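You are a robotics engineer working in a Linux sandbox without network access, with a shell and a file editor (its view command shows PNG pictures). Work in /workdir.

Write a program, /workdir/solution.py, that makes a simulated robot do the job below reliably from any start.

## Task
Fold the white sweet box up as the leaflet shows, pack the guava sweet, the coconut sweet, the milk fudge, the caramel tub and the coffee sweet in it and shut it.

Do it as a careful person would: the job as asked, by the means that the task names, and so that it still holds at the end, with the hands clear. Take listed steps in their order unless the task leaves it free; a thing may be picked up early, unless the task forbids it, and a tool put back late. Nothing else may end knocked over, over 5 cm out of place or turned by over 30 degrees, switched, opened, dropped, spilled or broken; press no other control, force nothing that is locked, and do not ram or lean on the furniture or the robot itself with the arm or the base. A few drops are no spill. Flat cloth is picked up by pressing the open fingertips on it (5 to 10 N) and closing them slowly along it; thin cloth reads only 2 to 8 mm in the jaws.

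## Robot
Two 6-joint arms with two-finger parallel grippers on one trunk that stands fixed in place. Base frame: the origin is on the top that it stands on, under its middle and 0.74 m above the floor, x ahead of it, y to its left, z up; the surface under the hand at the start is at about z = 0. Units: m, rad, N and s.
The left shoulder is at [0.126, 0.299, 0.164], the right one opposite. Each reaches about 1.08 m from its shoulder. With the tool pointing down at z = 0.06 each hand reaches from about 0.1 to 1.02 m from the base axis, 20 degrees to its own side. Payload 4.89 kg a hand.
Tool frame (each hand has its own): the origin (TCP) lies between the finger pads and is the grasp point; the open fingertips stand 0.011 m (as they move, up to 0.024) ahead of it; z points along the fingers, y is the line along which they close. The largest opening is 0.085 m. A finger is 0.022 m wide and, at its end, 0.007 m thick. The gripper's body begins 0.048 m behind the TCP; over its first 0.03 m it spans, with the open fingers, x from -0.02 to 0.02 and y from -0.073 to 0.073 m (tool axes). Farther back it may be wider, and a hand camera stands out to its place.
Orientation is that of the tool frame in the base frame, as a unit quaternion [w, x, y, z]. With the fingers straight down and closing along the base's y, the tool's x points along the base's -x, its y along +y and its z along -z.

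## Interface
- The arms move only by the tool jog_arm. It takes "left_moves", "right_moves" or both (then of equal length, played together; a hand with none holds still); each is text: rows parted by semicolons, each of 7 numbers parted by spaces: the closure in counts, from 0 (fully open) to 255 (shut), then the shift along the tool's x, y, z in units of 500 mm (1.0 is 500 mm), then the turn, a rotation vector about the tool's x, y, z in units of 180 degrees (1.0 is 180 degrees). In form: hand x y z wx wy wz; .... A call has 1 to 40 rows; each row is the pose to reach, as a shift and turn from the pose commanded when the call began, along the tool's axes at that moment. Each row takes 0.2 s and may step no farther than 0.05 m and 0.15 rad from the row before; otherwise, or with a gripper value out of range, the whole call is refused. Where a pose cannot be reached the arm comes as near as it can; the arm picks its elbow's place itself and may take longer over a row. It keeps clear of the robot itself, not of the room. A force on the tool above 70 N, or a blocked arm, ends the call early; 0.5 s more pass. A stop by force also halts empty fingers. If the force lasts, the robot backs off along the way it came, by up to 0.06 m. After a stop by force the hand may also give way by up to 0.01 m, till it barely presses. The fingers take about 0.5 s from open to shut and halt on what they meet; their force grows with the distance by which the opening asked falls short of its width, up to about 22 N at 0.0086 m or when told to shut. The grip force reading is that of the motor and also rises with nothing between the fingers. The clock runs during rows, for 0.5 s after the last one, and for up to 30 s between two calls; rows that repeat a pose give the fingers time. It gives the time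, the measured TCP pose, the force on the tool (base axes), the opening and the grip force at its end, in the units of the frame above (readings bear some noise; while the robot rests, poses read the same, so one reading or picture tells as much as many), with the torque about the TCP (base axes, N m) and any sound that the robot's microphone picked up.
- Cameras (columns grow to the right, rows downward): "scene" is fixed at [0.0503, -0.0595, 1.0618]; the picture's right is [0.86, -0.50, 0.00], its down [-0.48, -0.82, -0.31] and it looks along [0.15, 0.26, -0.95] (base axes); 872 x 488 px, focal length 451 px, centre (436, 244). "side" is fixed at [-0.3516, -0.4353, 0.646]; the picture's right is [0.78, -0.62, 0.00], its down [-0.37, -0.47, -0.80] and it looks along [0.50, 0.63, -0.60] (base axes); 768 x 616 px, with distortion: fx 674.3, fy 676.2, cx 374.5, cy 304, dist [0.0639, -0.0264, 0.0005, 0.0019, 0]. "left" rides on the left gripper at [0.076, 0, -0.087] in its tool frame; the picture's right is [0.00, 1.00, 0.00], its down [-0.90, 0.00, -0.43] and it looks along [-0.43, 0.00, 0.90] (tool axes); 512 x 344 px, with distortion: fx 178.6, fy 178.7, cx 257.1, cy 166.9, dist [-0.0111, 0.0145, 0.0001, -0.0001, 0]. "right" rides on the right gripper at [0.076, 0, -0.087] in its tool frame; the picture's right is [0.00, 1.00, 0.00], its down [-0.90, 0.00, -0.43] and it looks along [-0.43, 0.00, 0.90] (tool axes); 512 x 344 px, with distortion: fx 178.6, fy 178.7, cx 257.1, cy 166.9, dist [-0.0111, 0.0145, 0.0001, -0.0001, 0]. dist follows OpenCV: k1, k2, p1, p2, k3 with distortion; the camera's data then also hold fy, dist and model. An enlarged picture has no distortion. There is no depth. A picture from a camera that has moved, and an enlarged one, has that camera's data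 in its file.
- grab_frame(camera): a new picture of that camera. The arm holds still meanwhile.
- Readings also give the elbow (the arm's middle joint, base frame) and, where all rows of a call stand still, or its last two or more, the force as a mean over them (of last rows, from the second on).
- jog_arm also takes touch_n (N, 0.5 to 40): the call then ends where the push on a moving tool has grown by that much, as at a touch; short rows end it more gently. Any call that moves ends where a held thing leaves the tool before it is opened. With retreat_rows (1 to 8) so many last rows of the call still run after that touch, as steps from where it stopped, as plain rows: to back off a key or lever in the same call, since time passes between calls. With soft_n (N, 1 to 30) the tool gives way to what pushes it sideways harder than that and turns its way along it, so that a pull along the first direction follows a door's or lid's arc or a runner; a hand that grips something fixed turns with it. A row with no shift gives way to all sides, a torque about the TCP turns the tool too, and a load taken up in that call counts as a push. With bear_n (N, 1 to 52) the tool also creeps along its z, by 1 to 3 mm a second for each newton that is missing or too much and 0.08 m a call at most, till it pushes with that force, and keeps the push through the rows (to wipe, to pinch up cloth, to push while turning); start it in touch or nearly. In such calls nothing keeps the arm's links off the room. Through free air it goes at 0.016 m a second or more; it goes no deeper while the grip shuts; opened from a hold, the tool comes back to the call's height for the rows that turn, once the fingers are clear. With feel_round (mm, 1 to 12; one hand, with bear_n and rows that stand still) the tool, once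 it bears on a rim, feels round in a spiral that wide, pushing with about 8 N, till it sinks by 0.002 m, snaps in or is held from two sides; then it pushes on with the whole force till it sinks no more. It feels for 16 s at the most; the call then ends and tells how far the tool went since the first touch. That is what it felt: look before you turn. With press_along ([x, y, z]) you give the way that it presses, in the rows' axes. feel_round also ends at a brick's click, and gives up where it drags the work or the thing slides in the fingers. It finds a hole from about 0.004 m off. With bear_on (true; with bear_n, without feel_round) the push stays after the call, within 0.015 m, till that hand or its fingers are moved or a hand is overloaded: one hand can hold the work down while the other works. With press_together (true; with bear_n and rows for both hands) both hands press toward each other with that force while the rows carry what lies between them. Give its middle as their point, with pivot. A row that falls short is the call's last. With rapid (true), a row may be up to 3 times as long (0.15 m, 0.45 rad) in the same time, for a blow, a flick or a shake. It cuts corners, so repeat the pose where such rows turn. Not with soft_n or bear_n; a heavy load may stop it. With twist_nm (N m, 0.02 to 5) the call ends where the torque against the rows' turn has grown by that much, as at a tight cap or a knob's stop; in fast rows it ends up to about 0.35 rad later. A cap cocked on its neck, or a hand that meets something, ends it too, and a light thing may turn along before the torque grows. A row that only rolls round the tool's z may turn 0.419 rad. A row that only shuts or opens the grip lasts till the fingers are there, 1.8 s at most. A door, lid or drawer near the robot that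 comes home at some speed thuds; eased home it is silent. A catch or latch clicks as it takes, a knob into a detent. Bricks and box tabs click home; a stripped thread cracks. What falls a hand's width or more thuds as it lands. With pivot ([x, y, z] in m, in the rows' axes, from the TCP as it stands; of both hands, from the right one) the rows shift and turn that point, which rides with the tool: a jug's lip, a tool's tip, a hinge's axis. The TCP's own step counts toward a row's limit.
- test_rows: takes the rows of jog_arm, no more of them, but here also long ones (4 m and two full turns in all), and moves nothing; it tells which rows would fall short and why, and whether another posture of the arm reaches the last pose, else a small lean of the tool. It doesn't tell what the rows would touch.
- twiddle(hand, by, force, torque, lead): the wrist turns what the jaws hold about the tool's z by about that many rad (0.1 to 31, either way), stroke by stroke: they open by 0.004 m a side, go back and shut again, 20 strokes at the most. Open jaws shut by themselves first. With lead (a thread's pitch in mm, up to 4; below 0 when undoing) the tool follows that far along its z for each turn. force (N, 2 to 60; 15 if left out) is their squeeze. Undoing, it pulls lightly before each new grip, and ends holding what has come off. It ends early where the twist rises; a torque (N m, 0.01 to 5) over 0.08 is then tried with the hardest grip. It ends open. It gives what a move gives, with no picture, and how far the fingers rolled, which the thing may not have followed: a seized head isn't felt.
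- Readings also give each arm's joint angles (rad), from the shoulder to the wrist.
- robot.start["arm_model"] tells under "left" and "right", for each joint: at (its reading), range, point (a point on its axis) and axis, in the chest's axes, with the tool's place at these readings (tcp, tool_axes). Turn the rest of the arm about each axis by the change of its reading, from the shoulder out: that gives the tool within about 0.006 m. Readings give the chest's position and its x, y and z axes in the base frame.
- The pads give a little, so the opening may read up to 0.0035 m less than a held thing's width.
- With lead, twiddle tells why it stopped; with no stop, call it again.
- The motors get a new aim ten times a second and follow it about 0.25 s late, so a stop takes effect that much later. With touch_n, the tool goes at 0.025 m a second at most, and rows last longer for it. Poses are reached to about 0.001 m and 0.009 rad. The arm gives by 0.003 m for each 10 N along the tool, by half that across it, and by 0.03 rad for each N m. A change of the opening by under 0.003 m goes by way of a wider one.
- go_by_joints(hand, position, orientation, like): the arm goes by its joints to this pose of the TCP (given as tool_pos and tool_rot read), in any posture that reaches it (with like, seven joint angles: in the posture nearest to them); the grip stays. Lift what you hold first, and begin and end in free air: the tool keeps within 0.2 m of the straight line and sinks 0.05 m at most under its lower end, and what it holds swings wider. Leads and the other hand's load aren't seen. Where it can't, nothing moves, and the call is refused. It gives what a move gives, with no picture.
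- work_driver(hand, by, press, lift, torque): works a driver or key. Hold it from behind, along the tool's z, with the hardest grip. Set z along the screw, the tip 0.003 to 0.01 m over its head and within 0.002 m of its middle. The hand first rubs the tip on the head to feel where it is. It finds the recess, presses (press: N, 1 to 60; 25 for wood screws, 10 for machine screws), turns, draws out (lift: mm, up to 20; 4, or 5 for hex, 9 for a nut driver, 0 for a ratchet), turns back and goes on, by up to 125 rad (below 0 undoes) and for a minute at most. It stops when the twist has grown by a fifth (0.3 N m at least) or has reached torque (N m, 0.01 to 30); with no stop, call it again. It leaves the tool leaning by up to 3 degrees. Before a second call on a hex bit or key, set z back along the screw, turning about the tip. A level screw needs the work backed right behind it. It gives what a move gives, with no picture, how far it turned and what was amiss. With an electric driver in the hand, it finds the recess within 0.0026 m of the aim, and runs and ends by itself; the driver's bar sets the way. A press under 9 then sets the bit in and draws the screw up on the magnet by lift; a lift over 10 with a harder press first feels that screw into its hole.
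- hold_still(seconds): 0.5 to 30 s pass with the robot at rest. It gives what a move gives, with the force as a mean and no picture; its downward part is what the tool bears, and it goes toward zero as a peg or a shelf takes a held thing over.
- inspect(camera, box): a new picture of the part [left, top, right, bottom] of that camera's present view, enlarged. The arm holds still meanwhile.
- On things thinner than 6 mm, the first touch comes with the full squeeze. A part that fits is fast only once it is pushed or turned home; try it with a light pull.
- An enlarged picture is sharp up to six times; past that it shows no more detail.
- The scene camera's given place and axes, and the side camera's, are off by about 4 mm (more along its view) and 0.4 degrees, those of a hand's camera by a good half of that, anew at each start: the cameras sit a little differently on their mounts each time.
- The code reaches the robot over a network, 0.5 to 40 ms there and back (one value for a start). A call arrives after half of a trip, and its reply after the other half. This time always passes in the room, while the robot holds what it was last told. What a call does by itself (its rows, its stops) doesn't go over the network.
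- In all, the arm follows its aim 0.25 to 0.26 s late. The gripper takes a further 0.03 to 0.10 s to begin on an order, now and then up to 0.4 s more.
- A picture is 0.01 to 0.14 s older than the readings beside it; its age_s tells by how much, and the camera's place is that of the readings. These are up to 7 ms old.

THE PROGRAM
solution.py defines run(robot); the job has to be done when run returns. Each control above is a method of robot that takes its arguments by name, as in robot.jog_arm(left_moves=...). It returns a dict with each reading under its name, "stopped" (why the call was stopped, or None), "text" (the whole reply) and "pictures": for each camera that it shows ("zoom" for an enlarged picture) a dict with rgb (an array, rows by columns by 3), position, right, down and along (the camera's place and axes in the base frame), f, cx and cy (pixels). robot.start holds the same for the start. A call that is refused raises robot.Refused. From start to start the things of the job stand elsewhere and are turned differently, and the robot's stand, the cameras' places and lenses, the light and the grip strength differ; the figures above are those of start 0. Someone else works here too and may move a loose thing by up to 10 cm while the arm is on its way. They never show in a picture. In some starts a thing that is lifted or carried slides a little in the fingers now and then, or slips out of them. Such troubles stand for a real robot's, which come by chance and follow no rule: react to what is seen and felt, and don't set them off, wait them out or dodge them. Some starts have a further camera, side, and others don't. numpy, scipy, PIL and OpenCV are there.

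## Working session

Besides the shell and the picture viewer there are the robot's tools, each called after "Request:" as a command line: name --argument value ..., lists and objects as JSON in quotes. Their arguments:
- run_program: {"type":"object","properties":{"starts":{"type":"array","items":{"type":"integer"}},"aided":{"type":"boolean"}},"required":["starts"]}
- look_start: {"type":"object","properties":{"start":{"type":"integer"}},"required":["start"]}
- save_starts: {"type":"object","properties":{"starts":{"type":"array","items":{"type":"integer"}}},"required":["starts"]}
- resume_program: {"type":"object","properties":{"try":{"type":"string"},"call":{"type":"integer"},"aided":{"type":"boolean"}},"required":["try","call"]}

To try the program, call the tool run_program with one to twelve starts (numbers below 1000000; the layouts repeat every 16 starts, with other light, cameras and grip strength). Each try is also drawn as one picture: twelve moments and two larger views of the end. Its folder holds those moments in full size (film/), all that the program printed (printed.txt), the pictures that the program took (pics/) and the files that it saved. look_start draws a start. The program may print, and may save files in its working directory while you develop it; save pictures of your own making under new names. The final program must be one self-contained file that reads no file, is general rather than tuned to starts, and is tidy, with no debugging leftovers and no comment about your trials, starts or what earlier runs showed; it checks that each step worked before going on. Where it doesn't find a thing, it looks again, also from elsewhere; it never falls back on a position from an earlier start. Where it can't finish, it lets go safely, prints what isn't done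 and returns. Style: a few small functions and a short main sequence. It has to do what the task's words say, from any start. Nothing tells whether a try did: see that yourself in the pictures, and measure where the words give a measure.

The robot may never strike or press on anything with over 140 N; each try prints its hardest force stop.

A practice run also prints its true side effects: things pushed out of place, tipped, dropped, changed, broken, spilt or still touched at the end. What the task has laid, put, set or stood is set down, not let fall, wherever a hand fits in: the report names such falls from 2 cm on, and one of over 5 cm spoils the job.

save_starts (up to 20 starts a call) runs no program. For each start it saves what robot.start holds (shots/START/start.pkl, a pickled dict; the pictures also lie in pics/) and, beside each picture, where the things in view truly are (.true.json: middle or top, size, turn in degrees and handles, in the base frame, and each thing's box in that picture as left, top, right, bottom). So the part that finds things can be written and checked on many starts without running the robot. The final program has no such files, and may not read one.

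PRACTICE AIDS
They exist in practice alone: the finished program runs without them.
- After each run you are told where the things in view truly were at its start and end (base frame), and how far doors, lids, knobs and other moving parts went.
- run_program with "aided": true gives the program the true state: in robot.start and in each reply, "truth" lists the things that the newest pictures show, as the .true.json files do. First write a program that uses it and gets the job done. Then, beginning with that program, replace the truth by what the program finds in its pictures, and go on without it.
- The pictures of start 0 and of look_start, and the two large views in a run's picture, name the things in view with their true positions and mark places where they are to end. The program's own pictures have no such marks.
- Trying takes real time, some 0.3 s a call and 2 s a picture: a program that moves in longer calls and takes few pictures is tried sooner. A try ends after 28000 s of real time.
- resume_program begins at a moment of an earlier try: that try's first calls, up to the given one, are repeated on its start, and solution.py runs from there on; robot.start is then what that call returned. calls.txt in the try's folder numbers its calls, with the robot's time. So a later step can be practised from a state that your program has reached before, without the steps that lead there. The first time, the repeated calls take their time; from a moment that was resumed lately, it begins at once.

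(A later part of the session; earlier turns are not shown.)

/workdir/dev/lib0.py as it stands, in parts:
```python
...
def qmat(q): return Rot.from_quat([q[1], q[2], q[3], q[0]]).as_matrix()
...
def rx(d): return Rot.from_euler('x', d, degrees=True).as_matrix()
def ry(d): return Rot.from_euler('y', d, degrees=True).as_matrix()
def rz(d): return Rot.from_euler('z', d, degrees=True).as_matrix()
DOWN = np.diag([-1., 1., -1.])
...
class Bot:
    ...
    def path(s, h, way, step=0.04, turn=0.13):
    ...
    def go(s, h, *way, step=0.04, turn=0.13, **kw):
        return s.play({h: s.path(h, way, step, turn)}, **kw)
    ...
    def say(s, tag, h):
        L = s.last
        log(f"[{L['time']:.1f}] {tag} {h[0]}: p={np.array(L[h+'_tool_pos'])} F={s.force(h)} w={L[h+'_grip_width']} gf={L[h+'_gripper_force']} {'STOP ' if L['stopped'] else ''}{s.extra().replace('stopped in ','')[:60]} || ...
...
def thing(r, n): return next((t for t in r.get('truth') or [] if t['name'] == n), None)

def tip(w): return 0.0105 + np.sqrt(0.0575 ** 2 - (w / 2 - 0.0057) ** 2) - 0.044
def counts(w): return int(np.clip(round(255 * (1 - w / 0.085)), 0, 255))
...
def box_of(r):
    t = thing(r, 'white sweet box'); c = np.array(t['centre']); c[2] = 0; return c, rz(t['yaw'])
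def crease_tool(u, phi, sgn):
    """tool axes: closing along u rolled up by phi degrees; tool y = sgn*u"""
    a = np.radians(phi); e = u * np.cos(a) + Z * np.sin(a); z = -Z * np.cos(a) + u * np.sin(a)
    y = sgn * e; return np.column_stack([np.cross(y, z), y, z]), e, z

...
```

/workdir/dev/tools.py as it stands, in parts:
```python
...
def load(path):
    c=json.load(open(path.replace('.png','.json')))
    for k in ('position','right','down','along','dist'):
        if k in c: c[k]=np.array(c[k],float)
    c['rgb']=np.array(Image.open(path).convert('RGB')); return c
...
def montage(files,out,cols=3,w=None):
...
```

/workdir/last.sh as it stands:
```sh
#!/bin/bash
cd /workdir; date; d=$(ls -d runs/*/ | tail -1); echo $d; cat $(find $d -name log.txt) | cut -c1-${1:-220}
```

View /workdir/pics/m.png

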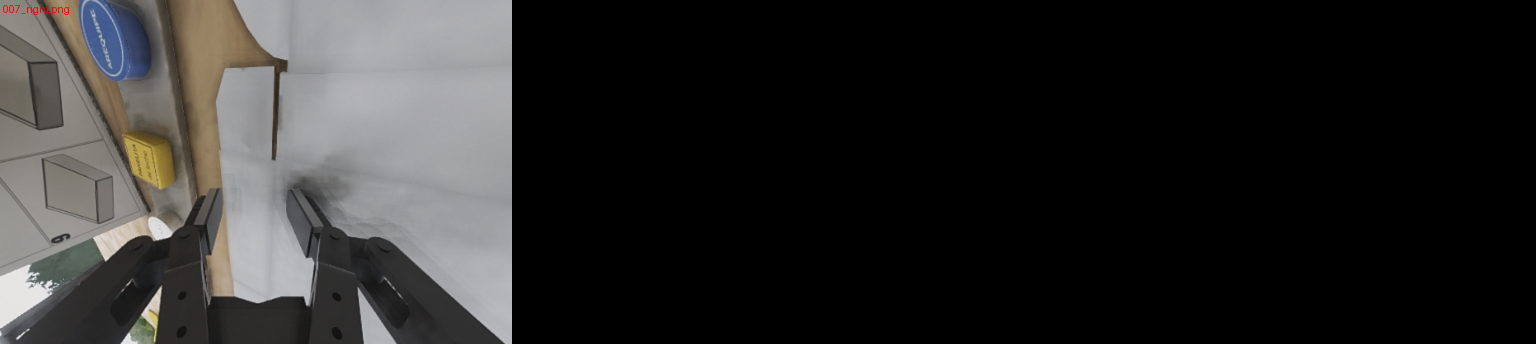

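```bash
cd /workdir; ls runs/009_start13/pics/; python3 -c "
import sys; sys.path.insert(0,'dev')
from tools import *
montage(sorted(glob.glob('runs/009_start13/pics/*.png'))[-2:],'pics/m.png',2)"
```

```text
000_left.json
000_left.png
000_right.json
000_right.png
000_scene.json
000_scene.png
000_side.json
000_side.png
064_left.json
064_left.png
065_zoom.json
065_zoom.png
```

View /workdir/pics/m.png

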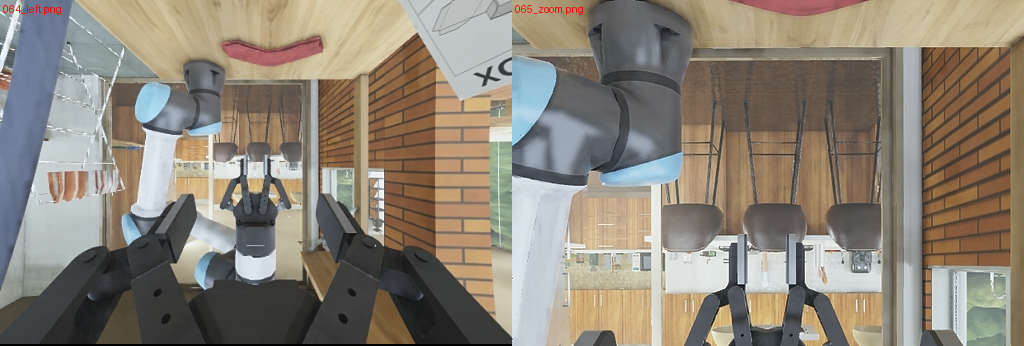

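```bash
cd /workdir; python3 -c "
import sys; sys.path.insert(0,'dev')
from tools import *
def ray(c,u,v):
    return c['along']+c['right']*(u-c['cx'])/c['f']+c['down']*(v-c['cy'])/c['f']
def hit(f,pts):
    c=load(f)
    for u,v in pts:
        d=ray(c,u,v); t=-c['position'][1]/d[1]; print(f,(u,v),c['position']+t*d,'px/m',c['f']/t)
hit('shots/0/pics/000_side.png',[(378,392),(323,200),(262,0),(436,383),(315,428),(375,460)])
hit('shots/5/pics/000_scene.png',[(1345-872,1132-976),(1385-872,1060-976),(1425-872,0)])
for i in range(16):
    c=load(f'shots/{i}/pics/000_side.png'); print(i,c['position'],c['along'],c['f'],c['rgb'].shape)
montage([f'shots/{i}/pics/000_side.png' for i in range(1,16)],'pics/m.png',5,384)
"
```

```text
shots/0/pics/000_side.png (378, 392) [0.0003 0.     0.1057] px/m 874.0893406845852
shots/0/pics/000_side.png (323, 200) [-0.0616  0.      0.3714] px/m 1158.2832299563518
shots/0/pics/000_side.png (262, 0) [-0.1033  0.      0.5382] px/m 1459.6275901677004
shots/0/pics/000_side.png (436, 383) [0.0934 0.     0.0652] px/m 800.6838731909027
shots/0/pics/000_side.png (315, 428) [-0.0869  0.      0.1046] px/m 925.7612910636342
shots/0/pics/000_side.png (375, 460) [-0.004   0.     -0.0081] px/m 805.6197794624395
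shots/5/pics/000_scene.png (473, 156) [-0.0271  0.     -0.069 ] px/m 451.7977753058954
shots/5/pics/000_scene.png (513, 84) [-0.0873  0.      0.2773] px/m 585.6057100482017
shots/5/pics/000_scene.png (553, 0) [-0.1156  0.      0.5393] px/m 755.7428995179829
0 [-0.3516 -0.4353  0.646 ] [ 0.5006  0.6283 -0.5956] 674.3 (616, 768, 3)
1 [0.8315 0.6197 0.6024] [-0.7165 -0.48   -0.5063] 702.9 (616, 768, 3)
2 [-0.5296 -0.4979  0.3687] [ 0.6318  0.7124 -0.3053] 797.0 (616, 768, 3)
3 [-0.3954 -0.3773  0.6732] [ 0.576   0.5452 -0.6091] 653.2 (616, 768, 3)
4 [-0.3641 -0.4394  0.6585] [ 0.45    0.6565 -0.6054] 648.9 (616, 768, 3)
5 [-0.1166 -0.2652  0.8558] [ 0.3019  0.4929 -0.816 ] 573.3 (616, 768, 3)
6 [-0.365  -0.2388  0.8636] [ 0.4167  0.4135 -0.8096] 663.6 (616, 768, 3)
7 [ 0.3032 -0.5792  0.6468] [-0.0987  0.7345 -0.6714] 821.0 (616, 768, 3)
8 [-0.3593 -0.4065  0.7512] [ 0.4367  0.5512 -0.711 ] 727.2 (616, 768, 3)
9 [-0.2648  0.2724  0.8512] [ 0.3954 -0.4834 -0.781 ] 753.2 (616, 768, 3)
10 [-0.3492 -0.3966  0.6596] [ 0.5184  0.6063 -0.6031] 692.0 (616, 768, 3)
11 [-0.1204 -0.8627  0.8479] [ 0.1638  0.7607 -0.628 ] 821.0 (616, 768, 3)
12 [ 0.1418 -0.699   0.3978] [ 0.1658  0.9273 -0.3357] 803.6 (616, 768, 3)
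13 [-0.6023 -0.6023  0.8267] [ 0.5351  0.6178 -0.5762] 821.0 (616, 768, 3)
14 [ 1.3141 -0.6083  1.2103] [-0.6833  0.2385 -0.6901] 821.0 (616, 768, 3)
15 [ 0.351  -0.5363  0.6256] [-0.1485  0.7707 -0.6197] 775.3 (616, 768, 3)
```

View /workdir/pics/m.png

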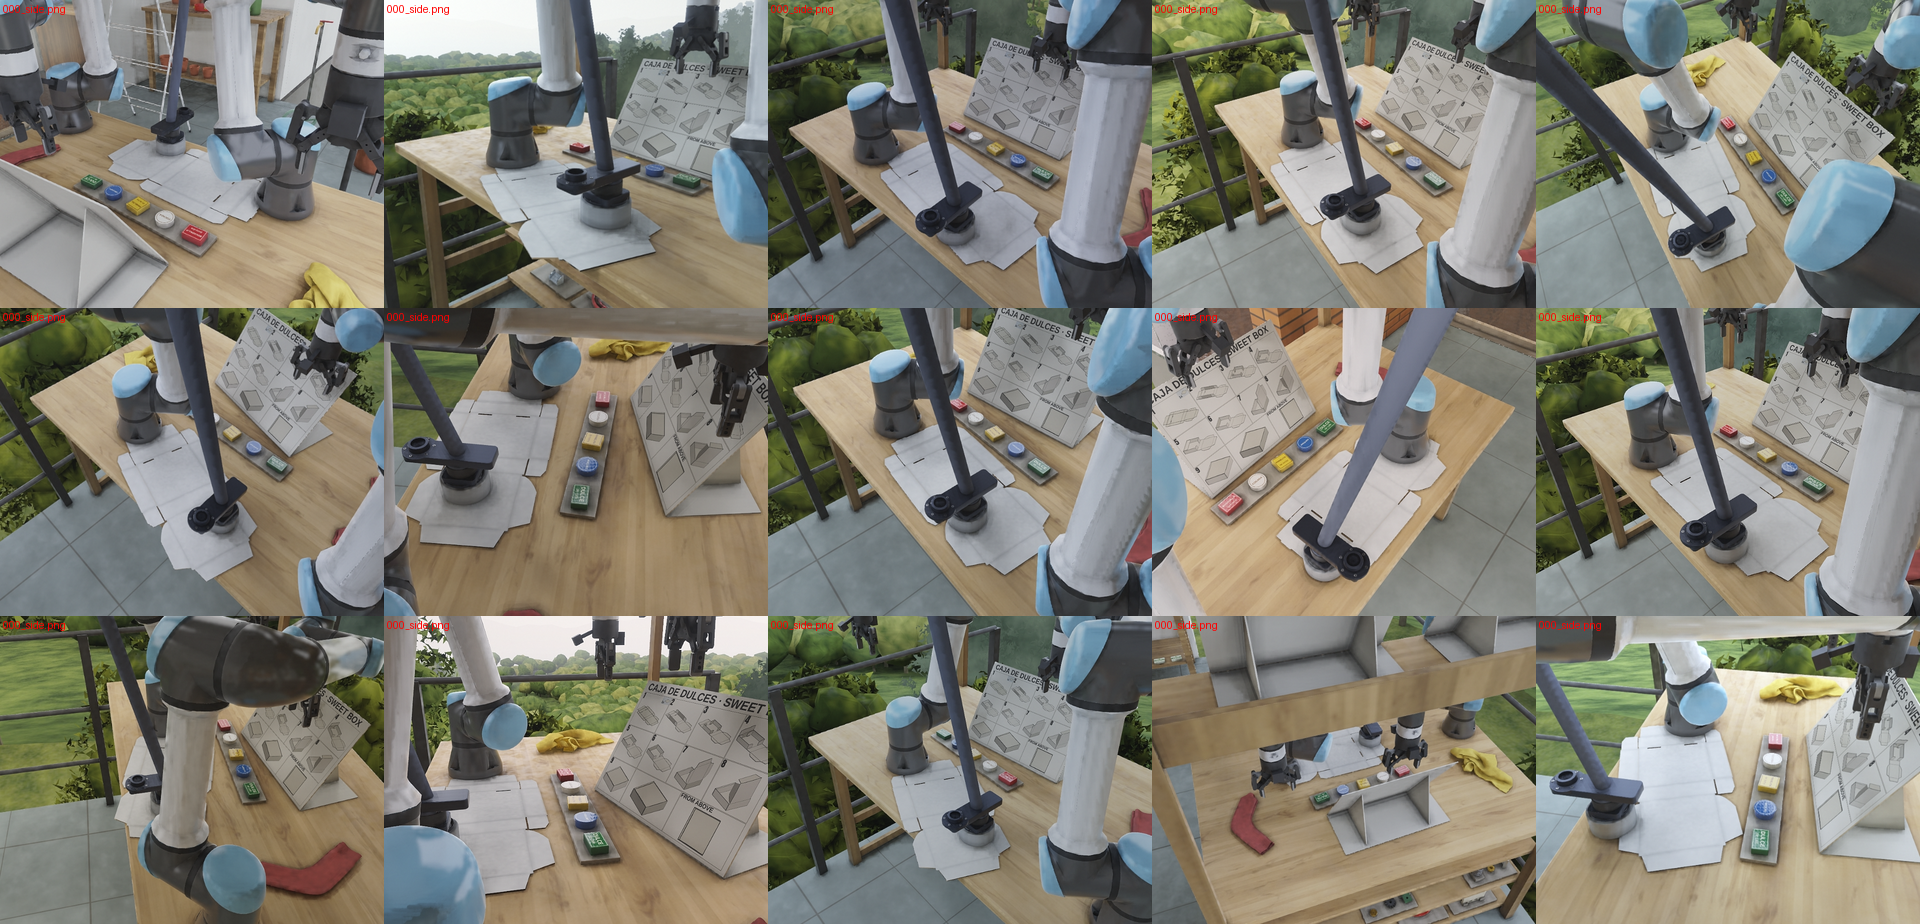

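```bash
cd /workdir/dev; cat > kin.py <<'EOF'
import numpy as np
from lib0 import rx,ry,rz,DOWN,tip,unit,Z
M=np.diag([1.,-1,1])
LO=np.array([-2.967,-1.658,0.035,-1.152,-2.967,-3.054]); HI=np.array([2.967,1.955,2.862,4.765,2.967,3.054])
BASE=np.array([0.06,-0.42,0.164])
def Rx(a): c,s=np.cos(a),np.sin(a); return np.array([[1,0,0],[0,c,-s],[0,s,c]])
def Ry(a): c,s=np.cos(a),np.sin(a); return np.array([[c,0,s],[0,1,0],[-s,0,c]])
def Rz(a): c,s=np.cos(a),np.sin(a); return np.array([[c,-s,0],[s,c,0],[0,0,1]])
def fk(h,q):
    A=Rz(q[0]); n=A[:,1]; S=BASE+0.138*n
    d1=A@[np.sin(q[1]),0,np.cos(q[1])]; d2=A@[np.sin(q[1]+q[2]),0,np.cos(q[1]+q[2])]
    E=S+0.425*d1-0.131*n; W1=E+0.392*d2; W2=W1+0.127*n
    P=A@Ry(q[1]+q[2]-q[3]); W=W2+0.1*P[:,0]
    R=P@Rx(-(q[4]-np.pi/2))@Rz(-q[5])@DOWN
    pts=dict(B=BASE,S=S,E=E,W1=W1,W2=W2,W=W,n=n,d1=d1,d2=d2,a=P[:,0],p=W+0.242*R[:,2])
    if h=='left': pts={k:M@v for k,v in pts.items()}; R=M@R@M
    pts['R']=R; return pts
def ik(h,p,R,flip=False):
    p=np.asarray(p,float)
    if h=='left': p=M@p; R=M@R@M
    W=p-0.242*R[:,2]-BASE; r=np.hypot(W[0],W[1])
    if r<0.1345: return None
    q1=np.arctan2(W[1],W[0])-np.arcsin(0.134/r)
    A=Rz(q1); Q=A.T@R@DOWN     # Ry(pitch) Rx(b) Rz(-q6)
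    z=Q[:,2]; b=-np.arcsin(np.clip(z[1],-1,1)); pitch=np.arctan2(z[0],z[2])
    if flip: b=np.pi-b; pitch+=np.pi
    q5=(np.pi/2-b+np.pi)%(2*np.pi)-np.pi
    T=(Ry(pitch)@Rx(b)).T@Q; q6=-np.arctan2(T[1,0],T[0,0])
    w=A.T@W-0.1*Ry(pitch)[:,0]; d2=w[0]**2+w[2]**2
    c=(d2-0.425**2-0.392**2)/(2*0.425*0.392)
    if abs(c)>1: return None
    q3=np.arccos(c); q2=np.arctan2(w[0],w[2])-np.arctan2(0.392*np.sin(q3),0.425+0.392*c)
    q4=(q2+q3-pitch-1.8+np.pi)%(2*np.pi)-np.pi+1.8
    return np.array([(q1+np.pi)%(2*np.pi)-np.pi,q2,q3,q4,q5,q6])
def caps(h,q,w=0.03):
    k=fk(h,q); n=k['n']; R=k['R']; p=k['p']; t=lambda *v:p+R@np.array(v)
    C={'base':(k['B']-[0,0,0.12],k['B']+[0,0,0.02],0.068),
       'shoulder':(k['S']-0.10*n,k['S']+0.02*n,0.062),
       'upper':(k['S'],k['S']+0.4*k['d1'],0.05),
       'elbow':(k['E']+0.02*n,k['E']+0.14*n,0.058),
       'fore':(k['E'],k['W1'],0.04),
       'w1':(k['W1']-0.02*n,k['W1']+0.12*n,0.041),
       'w2':(k['W2']-0.01*k['a'],k['W2']+0.11*k['a'],0.041),
       'w3':(k['W']-0.02*R[:,2],t(0,0,-0.10),0.041),
       'cam':(t(0.04,0,-0.11),t(0.08,0,-0.10),0.026),
       'palm':(t(0,-0.05,-0.065),t(0,0.05,-0.065),0.024),
       'knuck':(t(0,-w/2-0.015,-0.035),t(0,w/2+0.015,-0.035),0.017),
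       'f1':(t(0,-w/2-.003,-0.02),t(0,-w/2-.003,tip(w)-0.01),0.011),'f2':(t(0,w/2+.003,-0.02),t(0,w/2+.003,tip(w)-0.01),0.011)}
    return C
POLE={'foot':(np.array([0,0,0.]),np.array([0,0,0.03]),0.052),'bracket':(np.array([-0.085,0,0.088]),np.array([0.04,0,0.088]),0.032),'tube':(np.array([0,0,0.1]),np.array([-0.2,0,0.94]),0.021)}
def segd(A,B):
    """min distances between two capsule sets"""
    p1=np.array([c[0] for c in A.values()])[:,None]; d1=np.array([c[1] for c in A.values()])[:,None]-p1
    p2=np.array([c[0] for c in B.values()])[None]; d2=np.array([c[1] for c in B.values()])[None]-p2
    r=p1-p2; a=(d1*d1).sum(-1); e=(d2*d2).sum(-1); f=(d2*r).sum(-1); c=(d1*r).sum(-1); b=(d1*d2).sum(-1)
    s=np.clip((b*f-c*e)/np.maximum(a*e-b*b,1e-12),0,1); t=np.clip((b*s+f)/e,0,1); s=np.clip((b*t-c)/a,0,1)
    D=np.linalg.norm(r+d1*s[...,None]-d2*t[...,None],axis=-1)-np.array([c[2] for c in A.values()])[:,None]-np.array([c[2] for c in B.values()])[None]
    i,j=np.unravel_index(D.argmin(),D.shape); return D[i,j],list(A)[i]+'/'+list(B)[j]
def sub(C,*k): return {n:C[n] for n in k}
HAND=('w3','cam','palm','knuck','f1','f2')
def clear(h,q,w=0.03,other=None,extra=None):
    if q is None: return -1,'noik'
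    m=np.minimum(q-LO,HI-q)
    if m.min()<0: return -0.5,'J%d'%(m.argmin()+1)
    C=caps(h,q,w)
    out=[segd(C,POLE),segd(sub(C,'w1','w2',*HAND),sub(C,'base','shoulder','upper')),segd(sub(C,'cam','palm','knuck','f1','f2'),sub(C,'fore')),segd(sub(C,'cam','knuck','f1','f2'),sub(C,'w1'))]
    lo=min(((min(C[n][0][2],C[n][1][2])-C[n][2]+0.01),n+'/table') for n in ('w1','w2','w3','cam','palm')); out.append(lo)
    if other is not None: d,n=segd(C,other); out.append((d,n+'(o)'))
    if extra is not None: out.append(segd(C,extra))
    return min(out)
def q6(j): return np.array([j[0],j[1],j[3],j[4],j[5],j[6]])
def q7(q): return [float(v) for v in (q[0],q[1],0,q[2],q[3],q[4],q[5])]
EOF
python3 -c "
from tools import *; from kin import *
for i in (0,5,13):
  s=pickle.load(open(f'../shots/{i}/start.pkl','rb'))
  for h in('left','right'):
    q=q6(s[h+'_joint angles']); k=fk(h,q); print(k['p']-s[h+'_tool_pos'],abs(k['R']-qmat(s[h+'_tool_rot'])).max().round(4),ik(h,k['p'],k['R'])-q)
q=ik('right',[0.1,-0.1,0.1],rx(20)@ry(10)@DOWN,True); k=fk('right',q); print(q,k['p'],abs(k['R']-rx(20)@ry(10)@DOWN).max())
O=caps('left',ik('left',[0.15,0.75,0.3],DOWN),0.085)
for l in open('../runs/004_start12/printed.txt'):
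    if l.startswith('right'):
        a=l.split(); x,y,z=map(float,a[1:4])
        if y<0.15 and z<0.1 or y==0.2 and x==0.2: print(x,y,z,'%.3f %s'%clear('right',ik('right',[x,y,z],DOWN),0.085,O),'OK' if 'every' in l else l[l.index('short by'):][:18])
print(clear('right',ik('right',[.25,.14,.3],DOWN),0.085,O))
"
```

```text
[-0.0004  0.0004 -0.001 ] 0.0019 [ 0. -0.  0. -0. -0.  0.]
[ 0.0006 -0.0003  0.0002] 0.002 [-0. -0.  0.  0. -0. -0.]
[-0.0002 -0.0004  0.0006] 0.0007 [ 0.  0.  0.  0. -0.  0.]
[-0.0003  0.0002 -0.0009] 0.0016 [-0. -0.  0.  0. -0. -0.]
[-0.0005  0.0001  0.0001] 0.0002 [ 0.  0.  0.  0. -0.  0.]
[-0.0002  0.0002  0.0008] 0.0009 [-0.  0. -0. -0. -0. -0.]
[ 0.6794  0.0397  2.2443 -0.7751 -1.1906 -2.4772] [ 0.1 -0.1  0.1] 5.273559366969494e-16
-0.05 -0.2 0.03 0.029 w1/base OK
0.05 -0.2 0.03 0.006 w1/base short by 0.026 m a
0.1 -0.2 0.03 0.009 w1/base short by 0.023 m a
0.15 -0.2 0.03 0.021 w1/base short by 0.011 m a
0.2 -0.2 0.03 0.043 w1/base OK
-0.05 -0.1 0.03 -0.006 palm/bracket OK
0.05 -0.1 0.03 -0.005 palm/bracket OK
0.1 -0.1 0.03 0.022 palm/bracket OK
0.15 -0.1 0.03 0.055 cam/bracket OK
0.2 -0.1 0.03 0.077 cam/bracket OK
-0.05 0.0 0.03 -0.058 w3/tube short by 0.096 m a
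0.05 0.0 0.03 -0.047 cam/tube short by 0.246 m a
0.1 0.0 0.03 -0.021 cam/tube short by 0.033 m a
0.15 0.0 0.03 -0.006 cam/bracket OK
0.2 0.0 0.03 0.032 cam/bracket OK
-0.05 0.1 0.03 -0.061 w1/tube short by 0.011 m a
0.05 0.1 0.03 -0.005 palm/bracket OK
0.1 0.1 0.03 0.022 palm/bracket OK
0.15 0.1 0.03 0.055 cam/bracket OK
0.2 0.1 0.03 0.077 cam/bracket OK
0.2 0.2 0.03 0.073 w2/upper(o) short by 0.06 m an
0.2 0.2 0.12 0.036 w2/upper(o) short by 0.06 m an
(np.float64(0.019994620435865605), 'w2/elbow(o)')
```

```bash
cd /workdir/dev; python3 -c "
from tools import *; from kin import *
c=np.array([0.09,0.0,0]); B=rz(180); u=B@[-1,0,0]; o=c+B@[-0.0915,0.04,0]
for RL,name in ((rx(-25)@rz(-90)@DOWN,'a'),(rx(-25)@rz(180)@DOWN,'b'),(rx(-25)@DOWN,'c'),(rx(-35)@rz(-90)@DOWN,'d')):
  qL=ik('left',np.array([0.12,0.07,0.003])-RL[:,2]*0.024,RL); O=caps('left',qL,0)
  print(name,qL,clear('left',qL,0))
  for sg in(-1,1):
   for phi in(-45,-5,30):
    R,e,z=crease_tool(u,phi,sg); p=o+u*0.02+Z*0.03
    print('  ',sg,phi,'%.3f %s'%clear('right',ik('right',p,R),0.05,O))
"
cat > e7.py <<'EOF'
def run(robot):
    b=Bot(robot); h='right'
    b.go('left',([0.3,0.6,0.3],))
    b.go(h,([0.25,0.0,0.3],None,255),([0.13,0.12,0.2],),([0.13,0.12,0.035],))
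    b.go(h,([0.13,0.12,0.021],)); b.say('press',h)
    for y in (0.06,0.0,-0.04,-0.08):
        b.go(h,([0.13+0.03*(y<0.1),y,0.021],),step=0.02); b.say('drag',h)
    b.go(h,(b.cmd[h][0]+[0.05,0,0.1],)); b.say('up',h)
    robot.grab_frame(camera='scene')
    robot.grab_frame(camera='side')
EOF
cat lib0.py e7.py > ../solution.py
```

```text
a [ 0.7448 -0.01    2.8564  3.1525  1.2549 -0.7768] (np.float64(0.004816447541674318), 'w1/base')
   -1 -45 0.027 palm/table
   -1 -5 0.068 palm/bracket
   -1 30 0.042 palm/bracket
   1 -45 0.027 palm/table
   1 -5 0.041 cam/palm(o)
   1 30 0.021 cam/w3(o)
b [ 0.7448 -0.01    2.8564  3.1525  1.2549 -2.3476] (np.float64(0.004816447541674318), 'w1/base')
   -1 -45 0.027 palm/table
   -1 -5 0.061 palm/palm(o)
   -1 30 0.042 palm/bracket
   1 -45 0.027 palm/table
   1 -5 0.032 cam/cam(o)
   1 30 -0.010 cam/palm(o)
c [ 0.7448 -0.01    2.8564  3.1525  1.2549  0.794 ] (np.float64(0.004816447541674318), 'w1/base')
   -1 -45 0.027 palm/table
   -1 -5 0.061 palm/palm(o)
   -1 30 0.042 palm/bracket
   1 -45 0.027 palm/table
   1 -5 0.046 cam/palm(o)
   1 30 -0.010 cam/palm(o)
d [ 0.569   0.257   2.9988  3.6165  1.0665 -0.9079] (-0.5, 'J3')
   -1 -45 0.027 palm/table
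   -1 -5 0.068 palm/bracket
   -1 30 0.042 palm/bracket
   1 -45 0.027 palm/table
   1 -5 0.055 cam/palm(o)
   1 30 0.040 cam/w3(o)
```

Request:
run_program --starts '[12]' --aided true

```text
start 12: the program ran to its end; ended at 12 s after 10 calls; force stops 0; side effects: none; picture: runs/010_start12/film.png
truly, at the start (base frame, m): white sweet box middle [0.085, 0.176, 0.002], turned -179.0 degrees; guava sweet middle [0.299, 0.297, 0.018], turned -86.0 degrees; white sweet box inside top [0.085, 0.175, 0.003], turned -179.0 degrees; coconut sweet middle [0.299, 0.207, 0.018], turned -90.0 degrees; milk fudge middle [0.298, 0.117, 0.018], turned -96.0 degrees; caramel tub middle [0.298, 0.027, 0.018], turned -90.0 degrees; coffee sweet middle [0.298, -0.063, 0.018], turned -87.0 degrees; sweet box leaflet middle [0.513, 0.045, 0.133], turned -73.0 degrees; yellow face cloth middle [0.356, 0.613, 0.02], its own corners [[0.258, 0.627, 0.003], [0.335, 0.555, 0.003], [0.529, 0.632, 0.003], [0.325, 0.723, 0.005]], 34% lying open; sweets board middle [0.298, 0.117, 0.005], turned -90.0 degrees; white sweet box left front ear middle [0.2, 0.288, 0.002], turned to -0.0 degrees (shut 90.0, open 0.0); white sweet box left back ear middle [0.203, 0.07, 0.002], turned to 0.0 degrees (shut 90.0, open 0.0); white sweet box left lid wing middle [0.195, -0.037, 0.002], turned to 0.0 degrees (shut 90.0, open 0.0)
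truly, at the end (base frame, m): white sweet box middle [0.092, 0.118, 0.002], turned 179.0 degrees; guava sweet middle [0.299, 0.297, 0.018], turned -86.0 degrees; white sweet box inside top [0.092, 0.116, 0.003], turned 179.0 degrees; coconut sweet middle [0.299, 0.207, 0.018], turned -90.0 degrees; milk fudge middle [0.298, 0.117, 0.018], turned -96.0 degrees; caramel tub middle [0.298, 0.027, 0.018], turned -90.0 degrees; coffee sweet middle [0.298, -0.063, 0.018], turned -87.0 degrees; white sweet box left lid wing middle [0.195, -0.099, 0.002], turned to 1.1 degrees (shut 90.0, open 0.0); white sweet box left back ear middle [0.207, 0.008, 0.002], turned to 0.1 degrees (shut 90.0, open 0.0); white sweet box lid middle [0.089, -0.094, 0.002], turned to 0.0 degrees (shut 90.0, open 0.0); white sweet box back wall middle [0.091, 0.009, 0.002], turned to -0.0 degrees (shut 90.0, open 0.0); white sweet box lid flap middle [0.088, -0.193, 0.002], turned to 0.4 degrees (shut 90.0, open 0.0); white sweet box left side middle [0.209, 0.116, 0.002], turned to 0.0 degrees (shut 90.0, open 0.0); sweets board middle [0.298, 0.117, 0.005], turned -90.0 degrees; white sweet box right lid wing middle [-0.017, -0.096, 0.002], turned to 0.2 degrees (shut 90.0, open 0.0); yellow face cloth middle [0.356, 0.613, 0.02], its own corners [[0.258, 0.627, 0.003], [0.335, 0.555, 0.003], [0.529, 0.632, 0.003], [0.325, 0.723, 0.005]], 34% lying open
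truly, parts that move: white sweet box left front ear turns from 90 (shut) to 0 (open) degrees: -0 at the start, -0 to -0 on the way, -0 at the end; white sweet box left back ear turns from 90 (shut) to 0 (open) degrees: 0 at the start, 0 to 0.1 on the way, 0.1 at the end; white sweet box left lid wing turns from 90 (shut) to 0 (open) degrees: 0 at the start, 0 to 1.1 on the way, 1.1 at the end; white sweet box back wall turns from 90 (shut) to 0 (open) degrees: -0 at the start, -0.2 to -0 on the way, -0 at the end; white sweet box left side turns from 90 (shut) to 0 (open) degrees: 0 at the start, 0 to 0 on the way, 0 at the end; white sweet box lid turns from 90 (shut) to 0 (open) degrees: 0 at the start, 0 to 0.2 on the way, 0 at the end; white sweet box right back ear turns from 90 (shut) to 0 (open) degrees: 0 at the start, 0 to 0 on the way, -0 at the end; white sweet box lid flap turns from 90 (shut) to 0 (open) degrees: 0 at the start, 0 to 0.4 on the way, 0.4 at the end
```

```bash
/workdir/last.sh; cat /workdir/runs/010*/calls.txt
```

```text
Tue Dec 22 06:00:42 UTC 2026
runs/010_start12/
  SHORT right 0.2278 right hand out of reach, approached as far as the arm can: row 9 (row 9: the arm would meet the other arm; short by 0.017 m and 0.0 rad)
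  SHORT right 0.2393 right hand out of reach, approached as far as the arm can: row 1 (row 1: the arm would meet the other arm; short by 0.034 m and 0.0 rad)
[4.7] press r: p=[0.1892 0.0634 0.2459] F=[-0.4  0.1 -0.1] w=0.0 gf=28.7 right hand out of reach, approached as far as the arm can: r || BOX [85, 176, 2] -179 t0
  SHORT right 0.2242 right hand out of reach, approached as far as the arm can: row 1 (row 1: the arm would meet the other arm; short by 0.016 m and 0.0 rad)
[5.4] drag r: p=[0.1884 0.0637 0.2434] F=[ 0.1 -0.1  0.1] w=0.0 gf=28.8 right hand out of reach, approached as far as the arm can: r || BOX [85, 176, 2] -179 t0
[8.4] drag r: p=[ 0.161  -0.0017  0.0265] F=[-0.3 -0.8 13.1] w=0.0 gf=28.7  || BOX [85, 176, 2] -179 t0; llw=1
[9.3] drag r: p=[ 0.162  -0.0395  0.0265] F=[ 1.5  6.1 15.1] w=0.0 gf=29.2  || BOX [89, 147, 2] -180 t0; llw=1
[10.3] drag r: p=[ 0.1616 -0.081   0.0266] F=[ 1.7  3.9 10.3] w=0.0 gf=28.8  || BOX [92, 119, 2] 179 t0; llw=1
[11.4] up r: p=[ 0.2095 -0.082   0.1226] F=[-0.4  0.1  0.5] w=0.0 gf=28.7  || BOX [92, 118, 2] 179 t0; llw=1
1 1.6 s jog_arm
2 3.9 s jog_arm
3 4.7 s jog_arm
4 5.4 s jog_arm
5 8.4 s jog_arm
6 9.3 s jog_arm
7 10.3 s jog_arm
8 11.4 s jog_arm
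9 11.5 s grab_frame
10 11.5 s grab_frame
```

```bash
cd /workdir/dev; python3 -c "
from tools import *; from kin import *
c=np.array([0.085,0.176,0]); B=rz(181); u=B@[-1,0,0]
res=[]
for yy in (0.0,0.04):
 o=c+B@[-0.0915,yy,0]
 for tx in (0,15,30):
  for ty in (-15,0,15):
   for yaw in (0,90,180,-90):
    RH=rx(tx)@ry(ty)@rz(yaw)@DOWN
    qH=ik('right',c+B@[0.0,0.065,0.003]-RH[:,2]*0.024,RH); O=caps('right',qH,0)
    for sg in(-1,1):
     for fl in (0,1):
      m=[clear('right',qH,0)]
      for phi,uu,zz in((-45,0.035,0.03),(-5,0.025,0.02),(0,0,0.03),(25,-0.01,0.03)):
        R,e,z=crease_tool(u,phi,sg); p=o+u*uu+Z*zz
        m.append(clear('left',ik('left',p,R,fl),0.05,O))
      res.append((min(m),yy,tx,ty,yaw,sg,fl))
for r in sorted(res)[::-1][:8]: print(r)
"
```

```text
((np.float64(0.005901689331422433), 'w1/base'), 0.0, 30, 15, 90, 1, 0)
((np.float64(0.005901689331422433), 'w1/base'), 0.0, 15, 15, 90, 1, 0)
((np.float64(0.004949168518733324), 'w3/w3(o)'), 0.04, 30, 15, 90, 1, 0)
((np.float64(0.004491106619841104), 'w3/palm(o)'), 0.0, 30, 15, 180, 1, 0)
((np.float64(-0.002251477635204717), 'w3/bracket'), 0.0, 30, 0, 180, 1, 0)
((np.float64(-0.0031638569281096478), 'cam/bracket'), 0.0, 30, 15, 0, 1, 0)
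((np.float64(-0.004362606688787862), 'cam/bracket'), 0.0, 30, 0, 0, 1, 0)
((np.float64(-0.004914745690521135), 'w3/cam(o)'), 0.0, 30, 0, -90, 1, 0)
```

```bash
cd /workdir/dev; cat > e8.py <<'EOF'
def run(robot):
    b=Bot(robot); h='right'
    b.go(h,([0.25,0.0,0.3],))
    def trial(org,out,L,N,step_by_step):
        c,B=box_of(b.last if thing(b.last,'white sweet box') else robot.start)
        u=B@out; o=c+B@org; T=0.0055
        ui=L+0.005-0.080-T
        def pose(phi,w,N=0,lag=0,du=0):
            R,e,z=crease_tool(u,phi,-1)
            return o+u*(ui+du)+Z*(0.003-N*0.00036)+e*(T+w/2)-z*tip(w),R,counts(w-lag)
        p,R,g=pose(-1.8,0.080,-30)
        b.go(h,(p+[0,0,0.1],R,g),(p,)); b.say('over',h)
        b.go(h,pose(-1.8,0.080,N),(None,),step=0.005); b.say('press',h)
        b.go(h,pose(-1.8,0.075,N,0.002),pose(-1.8,0.071,N,0.004)); b.say('close',h)
        way=[pose(phi,0.071-0.0025*(k+1),N,0.004) for k,phi in enumerate((2,6,11,16,20))]
        if step_by_step:
            for w in way: b.go(h,w,turn=0.149); b.say('lift',h)
        else: b.go(h,*way,turn=0.149); b.say('lift',h)
        robot.grab_frame(camera='right')
        b.go(h,(b.cmd[h][0]+[0,0,0.012]+u*0.01,None,0),(None,),(None,)); b.say('open',h)
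        b.go(h,(b.cmd[h][0]+[0,0,0.08],),(None,)); b.say('up',h)
        b.last=robot.grab_frame(camera='scene') | b.last; b.last=robot.hold_still(seconds=2); b.say('wait',h)
    trial([-0.0915,0.055,0],[-1,0,0],0.049,22,True)
    trial([-0.088,0.23,0],[-1,0,0],0.0405,22,False)
EOF
cat lib0.py e8.py > ../solution.py
```

```text
(no output)
```

Request:
run_program --starts '[12]' --aided true

```text
start 12: the program ran to its end; ended at 31 s after 23 calls; force stops 0; side effects: none; picture: runs/011_start12/film.png
truly, at the start (base frame, m): white sweet box middle [0.085, 0.176, 0.002], turned -179.0 degrees; guava sweet middle [0.299, 0.297, 0.018], turned -86.0 degrees; white sweet box inside top [0.085, 0.175, 0.003], turned -179.0 degrees; coconut sweet middle [0.299, 0.207, 0.018], turned -90.0 degrees; milk fudge middle [0.298, 0.117, 0.018], turned -96.0 degrees; caramel tub middle [0.298, 0.027, 0.018], turned -90.0 degrees; coffee sweet middle [0.298, -0.063, 0.018], turned -87.0 degrees; sweet box leaflet middle [0.513, 0.045, 0.133], turned -73.0 degrees; yellow face cloth middle [0.356, 0.613, 0.02], its own corners [[0.258, 0.627, 0.003], [0.335, 0.555, 0.003], [0.529, 0.632, 0.003], [0.325, 0.723, 0.005]], 34% lying open; sweets board middle [0.298, 0.117, 0.005], turned -90.0 degrees; white sweet box left front ear middle [0.2, 0.288, 0.002], turned to -0.0 degrees (shut 90.0, open 0.0); white sweet box left back ear middle [0.203, 0.07, 0.002], turned to 0.0 degrees (shut 90.0, open 0.0); white sweet box left lid wing middle [0.195, -0.037, 0.002], turned to 0.0 degrees (shut 90.0, open 0.0)
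truly, at the end (base frame, m): white sweet box middle [0.074, 0.175, 0.002], turned -179.0 degrees; guava sweet middle [0.299, 0.297, 0.018], turned -86.0 degrees; white sweet box inside top [0.074, 0.173, 0.003], turned -179.0 degrees; coconut sweet middle [0.299, 0.207, 0.018], turned -90.0 degrees; milk fudge middle [0.298, 0.117, 0.018], turned -96.0 degrees; caramel tub middle [0.298, 0.027, 0.018], turned -90.0 degrees; coffee sweet middle [0.298, -0.063, 0.018], turned -87.0 degrees; white sweet box left lid wing middle [0.184, -0.039, 0.003], turned to 4.5 degrees (shut 90.0, open 0.0); white sweet box lid middle [0.079, -0.038, 0.002], turned to 0.2 degrees (shut 90.0, open 0.0); white sweet box left back ear middle [0.192, 0.069, 0.002], turned to 0.4 degrees (shut 90.0, open 0.0); white sweet box lid flap middle [0.081, -0.136, 0.002], turned to 0.4 degrees (shut 90.0, open 0.0); white sweet box back wall middle [0.076, 0.066, 0.002], turned to -0.2 degrees (shut 90.0, open 0.0); white sweet box right lid wing middle [-0.027, -0.043, 0.002], turned to 0.4 degrees (shut 90.0, open 0.0); sweets board middle [0.298, 0.117, 0.005], turned -90.0 degrees; white sweet box left side middle [0.19, 0.177, 0.002], turned to 0.2 degrees (shut 90.0, open 0.0); white sweet box right back ear middle [-0.04, 0.064, 0.002], turned to 0.1 degrees (shut 90.0, open 0.0)
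truly, parts that move: white sweet box left front ear turns from 90 (shut) to 0 (open) degrees: -0 at the start, -0 to -0 on the way, -0 at the end; white sweet box left back ear turns from 90 (shut) to 0 (open) degrees: 0 at the start, 0 to 0.4 on the way, 0.4 at the end; white sweet box left lid wing turns from 90 (shut) to 0 (open) degrees: 0 at the start, 0 to 4.5 on the way, 4.5 at the end; white sweet box lid turns from 90 (shut) to 0 (open) degrees: 0 at the start, -0.2 to 0.2 on the way, 0.2 at the end; white sweet box back wall turns from 90 (shut) to 0 (open) degrees: -0 at the start, -0.2 to 0.2 on the way, -0.2 at the end; white sweet box left side turns from 90 (shut) to 0 (open) degrees: 0 at the start, 0 to 10 on the way, 0.2 at the end; white sweet box lid flap turns from 90 (shut) to 0 (open) degrees: 0 at the start, 0 to 0.4 on the way, 0.4 at the end; white sweet box front wall turns from 90 (shut) to 0 (open) degrees: -0 at the start, -0 to 0.4 on the way, 0 at the end
```

```bash
/workdir/last.sh
```

```text
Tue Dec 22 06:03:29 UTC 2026
runs/011_start12/
[5.5] over r: p=[0.1914 0.12   0.0248] F=[ 0.3 -0.6  0.3] w=0.0803 gf=0.0  || BOX [85, 176, 2] -179 t0
[7.1] press r: p=[0.192  0.1226 0.013 ] F=[-1.1 -5.5 18.5] w=0.0829 gf=9.0  || BOX [85, 177, 2] -179 t0
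[8.6] close r: p=[0.1904 0.1239 0.0178] F=[ 8.  -3.3 22.2] w=0.0687 gf=13.2  || BOX [83, 178, 2] -179 t0
[9.8] lift r: p=[0.1874 0.1249 0.0205] F=[ 7.9 -0.9 18.9] w=0.0664 gf=13.3  || BOX [80, 178, 2] -179 t0; ls=5
[11.1] lift r: p=[0.1853 0.1254 0.0234] F=[ 6.4 -1.8 16.3] w=0.0639 gf=14.1  || BOX [78, 178, 2] -178 t0; ls=10
[12.3] lift r: p=[0.1776 0.1247 0.0259] F=[ 0.3 -0.6  3.4] w=0.0601 gf=0.1 STOP row 1 (right hand): the held thing left the tool; the comman || BOX [75, 177, 2] -179 t0
[13.1] lift r: p=[0.1752 0.124  0.0256] F=[-2.2  0.1  7.2] w=0.0588 gf=2.1  || BOX [79, 176, 2] -178 t0
[14.3] lift r: p=[0.1726 0.1229 0.0249] F=[-0.1  1.7  3. ] w=0.0558 gf=0.2  || BOX [82, 175, 2] -179 t0
[15.6] open r: p=[0.1831 0.123  0.0351] F=[0.4 0.1 0.1] w=0.0845 gf=0.1  || BOX [81, 175, 2] -179 t0
[16.7] up r: p=[0.1796 0.1202 0.1163] F=[-0.1 -0.5  0.6] w=0.0845 gf=0.1  || BOX [81, 175, 2] -179 t0
[19.3] wait r: p=[0.1796 0.1203 0.1162] F=[-0.9 -0.3 -0.7] w=0.0845 gf=0.0  || BOX [81, 175, 2] -179 t0
[21.6] over r: p=[ 0.1788 -0.0536  0.0222] F=[-0.2 -0.6  0. ] w=0.0798 gf=0.0  || BOX [81, 175, 2] -179 t0
[23.7] press r: p=[ 0.1816 -0.0524  0.012 ] F=[-1.6 -6.7 27.8] w=0.0844 gf=15.6  || BOX [81, 175, 2] -179 t0
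[24.6] close r: p=[ 0.1794 -0.0514  0.0173] F=[ 9.1 -1.9 24.6] w=0.0704 gf=25.3  || BOX [80, 176, 2] -178 t0
[26.2] lift r: p=[ 0.1633 -0.0531  0.0273] F=[ 0.9 -0.3  1.3] w=0.0552 gf=0.1 STOP row 5 (right hand): the held thing left the tool; the comman || BOX [74, 175, 2] -179 t0; llw=4
[27.4] open r: p=[ 0.1732 -0.054   0.0399] F=[0.8 0.2 0.6] w=0.0852 gf=0.0  || BOX [74, 175, 2] -179 t0; llw=4
[28.6] up r: p=[ 0.1746 -0.0545  0.1164] F=[-0.9 -0.2  1. ] w=0.0852 gf=0.1  || BOX [74, 175, 2] -179 t0; llw=4
[31.2] wait r: p=[ 0.1746 -0.0545  0.1163] F=[-0.5 -0.6 -0.3] w=0.0852 gf=0.0  || BOX [74, 175, 2] -179 t0; llw=4
```

```bash
cd /workdir/dev; cat > e9.py <<'EOF'
def run(robot):
    b=Bot(robot); h='right'
    b.go(h,([0.25,0.0,0.3],None,255),([0.16,0.12,0.2],),([0.16,0.12,0.035],))
    for k in range(2):
        b.go(h,([0.16,0.12,0.035],),([0.16,0.12,0.025 if k else 0.019],)); b.say('press',h)
        for y in (0.06,0.0,-0.06):
            b.go(h,([0.16,y,0.025 if k else 0.019],),step=0.02); b.say('drag',h)
        b.go(h,(b.cmd[h][0]+[0,0,0.02],)); b.say('up',h)
    b.go(h,([0.2,-0.1,0.1],))
    robot.grab_frame(camera='scene')
    robot.grab_frame(camera='side')
EOF
cat lib0.py e9.py > ../solution.py
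```

```text
(no output)
```

Request:
run_program --starts '[12]' --aided true

```text
start 12: the program ran to its end; ended at 16 s after 14 calls; force stops 0; side effects: none; picture: runs/012_start12/film.png
truly, at the start (base frame, m): white sweet box middle [0.085, 0.176, 0.002], turned -179.0 degrees; guava sweet middle [0.299, 0.297, 0.018], turned -86.0 degrees; white sweet box inside top [0.085, 0.175, 0.003], turned -179.0 degrees; coconut sweet middle [0.299, 0.207, 0.018], turned -90.0 degrees; milk fudge middle [0.298, 0.117, 0.018], turned -96.0 degrees; caramel tub middle [0.298, 0.027, 0.018], turned -90.0 degrees; coffee sweet middle [0.298, -0.063, 0.018], turned -87.0 degrees; sweet box leaflet middle [0.513, 0.045, 0.133], turned -73.0 degrees; yellow face cloth middle [0.356, 0.613, 0.02], its own corners [[0.258, 0.627, 0.003], [0.335, 0.555, 0.003], [0.529, 0.632, 0.003], [0.325, 0.723, 0.005]], 34% lying open; sweets board middle [0.298, 0.117, 0.005], turned -90.0 degrees; white sweet box left front ear middle [0.2, 0.288, 0.002], turned to -0.0 degrees (shut 90.0, open 0.0); white sweet box left back ear middle [0.203, 0.07, 0.002], turned to 0.0 degrees (shut 90.0, open 0.0); white sweet box left lid wing middle [0.195, -0.037, 0.002], turned to 0.0 degrees (shut 90.0, open 0.0)
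truly, at the end (base frame, m): white sweet box middle [0.102, -0.004, 0.002], turned 168.0 degrees; guava sweet middle [0.299, 0.297, 0.018], turned -86.0 degrees; white sweet box inside top [0.102, -0.005, 0.003], turned 168.0 degrees; coconut sweet middle [0.299, 0.207, 0.018], turned -90.0 degrees; milk fudge middle [0.298, 0.117, 0.018], turned -96.0 degrees; caramel tub middle [0.298, 0.027, 0.018], turned -90.0 degrees; coffee sweet middle [0.298, -0.063, 0.018], turned -87.0 degrees; white sweet box left back ear middle [0.194, -0.133, 0.002], turned to 0.6 degrees (shut 90.0, open 0.0); white sweet box left side middle [0.216, -0.027, 0.002], turned to 0.5 degrees (shut 90.0, open 0.0); white sweet box back wall middle [0.081, -0.11, 0.002], turned to -0.0 degrees (shut 90.0, open 0.0); white sweet box left lid wing middle [0.163, -0.236, 0.002], turned to 0.1 degrees (shut 90.0, open 0.0); white sweet box lid middle [0.06, -0.212, 0.002], turned to 0.0 degrees (shut 90.0, open 0.0); white sweet box left front ear middle [0.238, 0.081, 0.002], turned to 0.3 degrees (shut 90.0, open 0.0); white sweet box front wall middle [0.124, 0.103, 0.002], turned to 0.0 degrees (shut 90.0, open 0.0); white sweet box right back ear middle [-0.033, -0.086, 0.002], turned to 0.4 degrees (shut 90.0, open 0.0); sweets board middle [0.298, 0.117, 0.005], turned -90.0 degrees
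truly, parts that move: white sweet box left front ear turns from 90 (shut) to 0 (open) degrees: -0 at the start, -0 to 0.3 on the way, 0.3 at the end; white sweet box left back ear turns from 90 (shut) to 0 (open) degrees: 0 at the start, 0 to 0.6 on the way, 0.6 at the end; white sweet box left lid wing turns from 90 (shut) to 0 (open) degrees: 0 at the start, 0 to 0.1 on the way, 0.1 at the end; white sweet box left side turns from 90 (shut) to 0 (open) degrees: 0 at the start, 0 to 0.5 on the way, 0.5 at the end; white sweet box back wall turns from 90 (shut) to 0 (open) degrees: -0 at the start, -0.1 to 0.2 on the way, -0 at the end; white sweet box lid turns from 90 (shut) to 0 (open) degrees: 0 at the start, -0.1 to 0 on the way, 0 at the end; white sweet box front wall turns from 90 (shut) to 0 (open) degrees: -0 at the start, -0 to 0.2 on the way, 0 at the end; white sweet box right back ear turns from 90 (shut) to 0 (open) degrees: 0 at the start, 0 to 0.4 on the way, 0.4 at the end
```

```bash
/workdir/last.sh
```

```text
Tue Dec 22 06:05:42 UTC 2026
runs/012_start12/
[4.7] press r: p=[0.162  0.1201 0.0265] F=[-4.2 -5.2 21.8] w=0.0 gf=28.6  || BOX [85, 176, 2] -179 t0
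[5.9] drag r: p=[0.1612 0.0648 0.0264] F=[ 0.5  7.4 16. ] w=0.0 gf=28.6  || BOX [88, 134, 2] 179 t0
[7.0] drag r: p=[0.163  0.0056 0.0267] F=[ 0.7  8.1 21.7] w=0.0 gf=28.9  || BOX [93, 88, 2] 176 t0
[8.2] drag r: p=[ 0.1613 -0.0565  0.0268] F=[-0.6  7.8 18.9] w=0.0 gf=28.8  || BOX [100, 41, 2] 172 t0
[8.9] up r: p=[ 0.1604 -0.0598  0.0381] F=[1.  0.2 0.5] w=0.0 gf=31.5  || BOX [100, 39, 2] 171 t0
[10.7] press r: p=[0.1593 0.1205 0.027 ] F=[-1.  -1.8  5. ] w=0.0 gf=28.5  || BOX [100, 40, 2] 171 t0
[11.8] drag r: p=[0.159  0.0618 0.0267] F=[-0.6  2.9  5.8] w=0.0 gf=29.0  || BOX [100, 27, 2] 170 t0
[13.0] drag r: p=[ 0.161  -0.0001  0.027 ] F=[-0.2 -0.5  0.5] w=0.0 gf=29.4  || BOX [102, 9, 2] 169 t0
[14.1] drag r: p=[ 0.1579 -0.061   0.0269] F=[-0.7  0.1  3. ] w=0.0 gf=28.7  || BOX [102, -3, 2] 168 t0
[14.9] up r: p=[ 0.1589 -0.061   0.0452] F=[ 0.   0.  -0.1] w=0.0 gf=32.0  || BOX [102, -4, 2] 168 t0
  SHORT right 0.0042 
```

```bash
cd /workdir/dev; python3 - <<'EOF'
s=open('kin.py').read()
s=s.replace("out=[segd(C,POLE),","d,n=segd(C,POLE)\n    out=[(d+0.03,n),").replace("C[n][2]+0.01),n+'/table')","C[n][2]+0.03),n+'/table')")
open('kin.py','w').write(s)
EOF
python3 -c "
from tools import *; from kin import *
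c=np.array([0.085,0.02,0]); B=rz(180); u=B@[-1,0,0]
res=[]
for yy in (-0.04,):
 o=c+B@[-0.0915,yy,0]
 for tx in (0,15,25):
  for ty in (-15,0,15):
   for yaw in (0,90,180,-90):
    RH=rx(tx)@ry(ty)@rz(yaw)@DOWN
    qH=ik('right',c+B@[-0.03,0.07,0.003]-RH[:,2]*0.024,RH); O=caps('right',qH,0)
    for sg in(-1,1):
     for fl in (0,1):
      m=[clear('right',qH,0)]
      for phi,uu,zz in((-45,0.035,0.03),(-5,0.025,0.02),(0,0,0.03),(30,-0.015,0.03)):
        R,e,z=crease_tool(u,phi,sg); p=o+u*uu+Z*zz
        m.append(clear('left',ik('left',p,R,fl),0.05,O))
      res.append((round(min(m)[0],3),min(m)[1],yy,tx,ty,yaw,sg,fl))
for r in sorted(res)[::-1][:8]: print(r)
"
```

```text
(np.float64(0.047), 'palm/table', -0.04, 25, 15, 90, 1, 0)
(np.float64(0.047), 'palm/table', -0.04, 15, 15, 90, 1, 0)
(np.float64(0.047), 'palm/table', -0.04, 15, 0, 90, 1, 0)
(np.float64(0.044), 'palm/bracket', -0.04, 15, -15, 90, 1, 0)
(np.float64(0.04), 'w3/palm(o)', -0.04, 25, 15, 180, 1, 0)
(np.float64(0.04), 'w3/palm(o)', -0.04, 25, 15, 0, 1, 0)
(np.float64(0.028), 'w3/w3(o)', -0.04, 0, 0, 90, 1, 0)
(np.float64(0.027), 'w2/shoulder', -0.04, 25, -15, 180, 1, 0)
```

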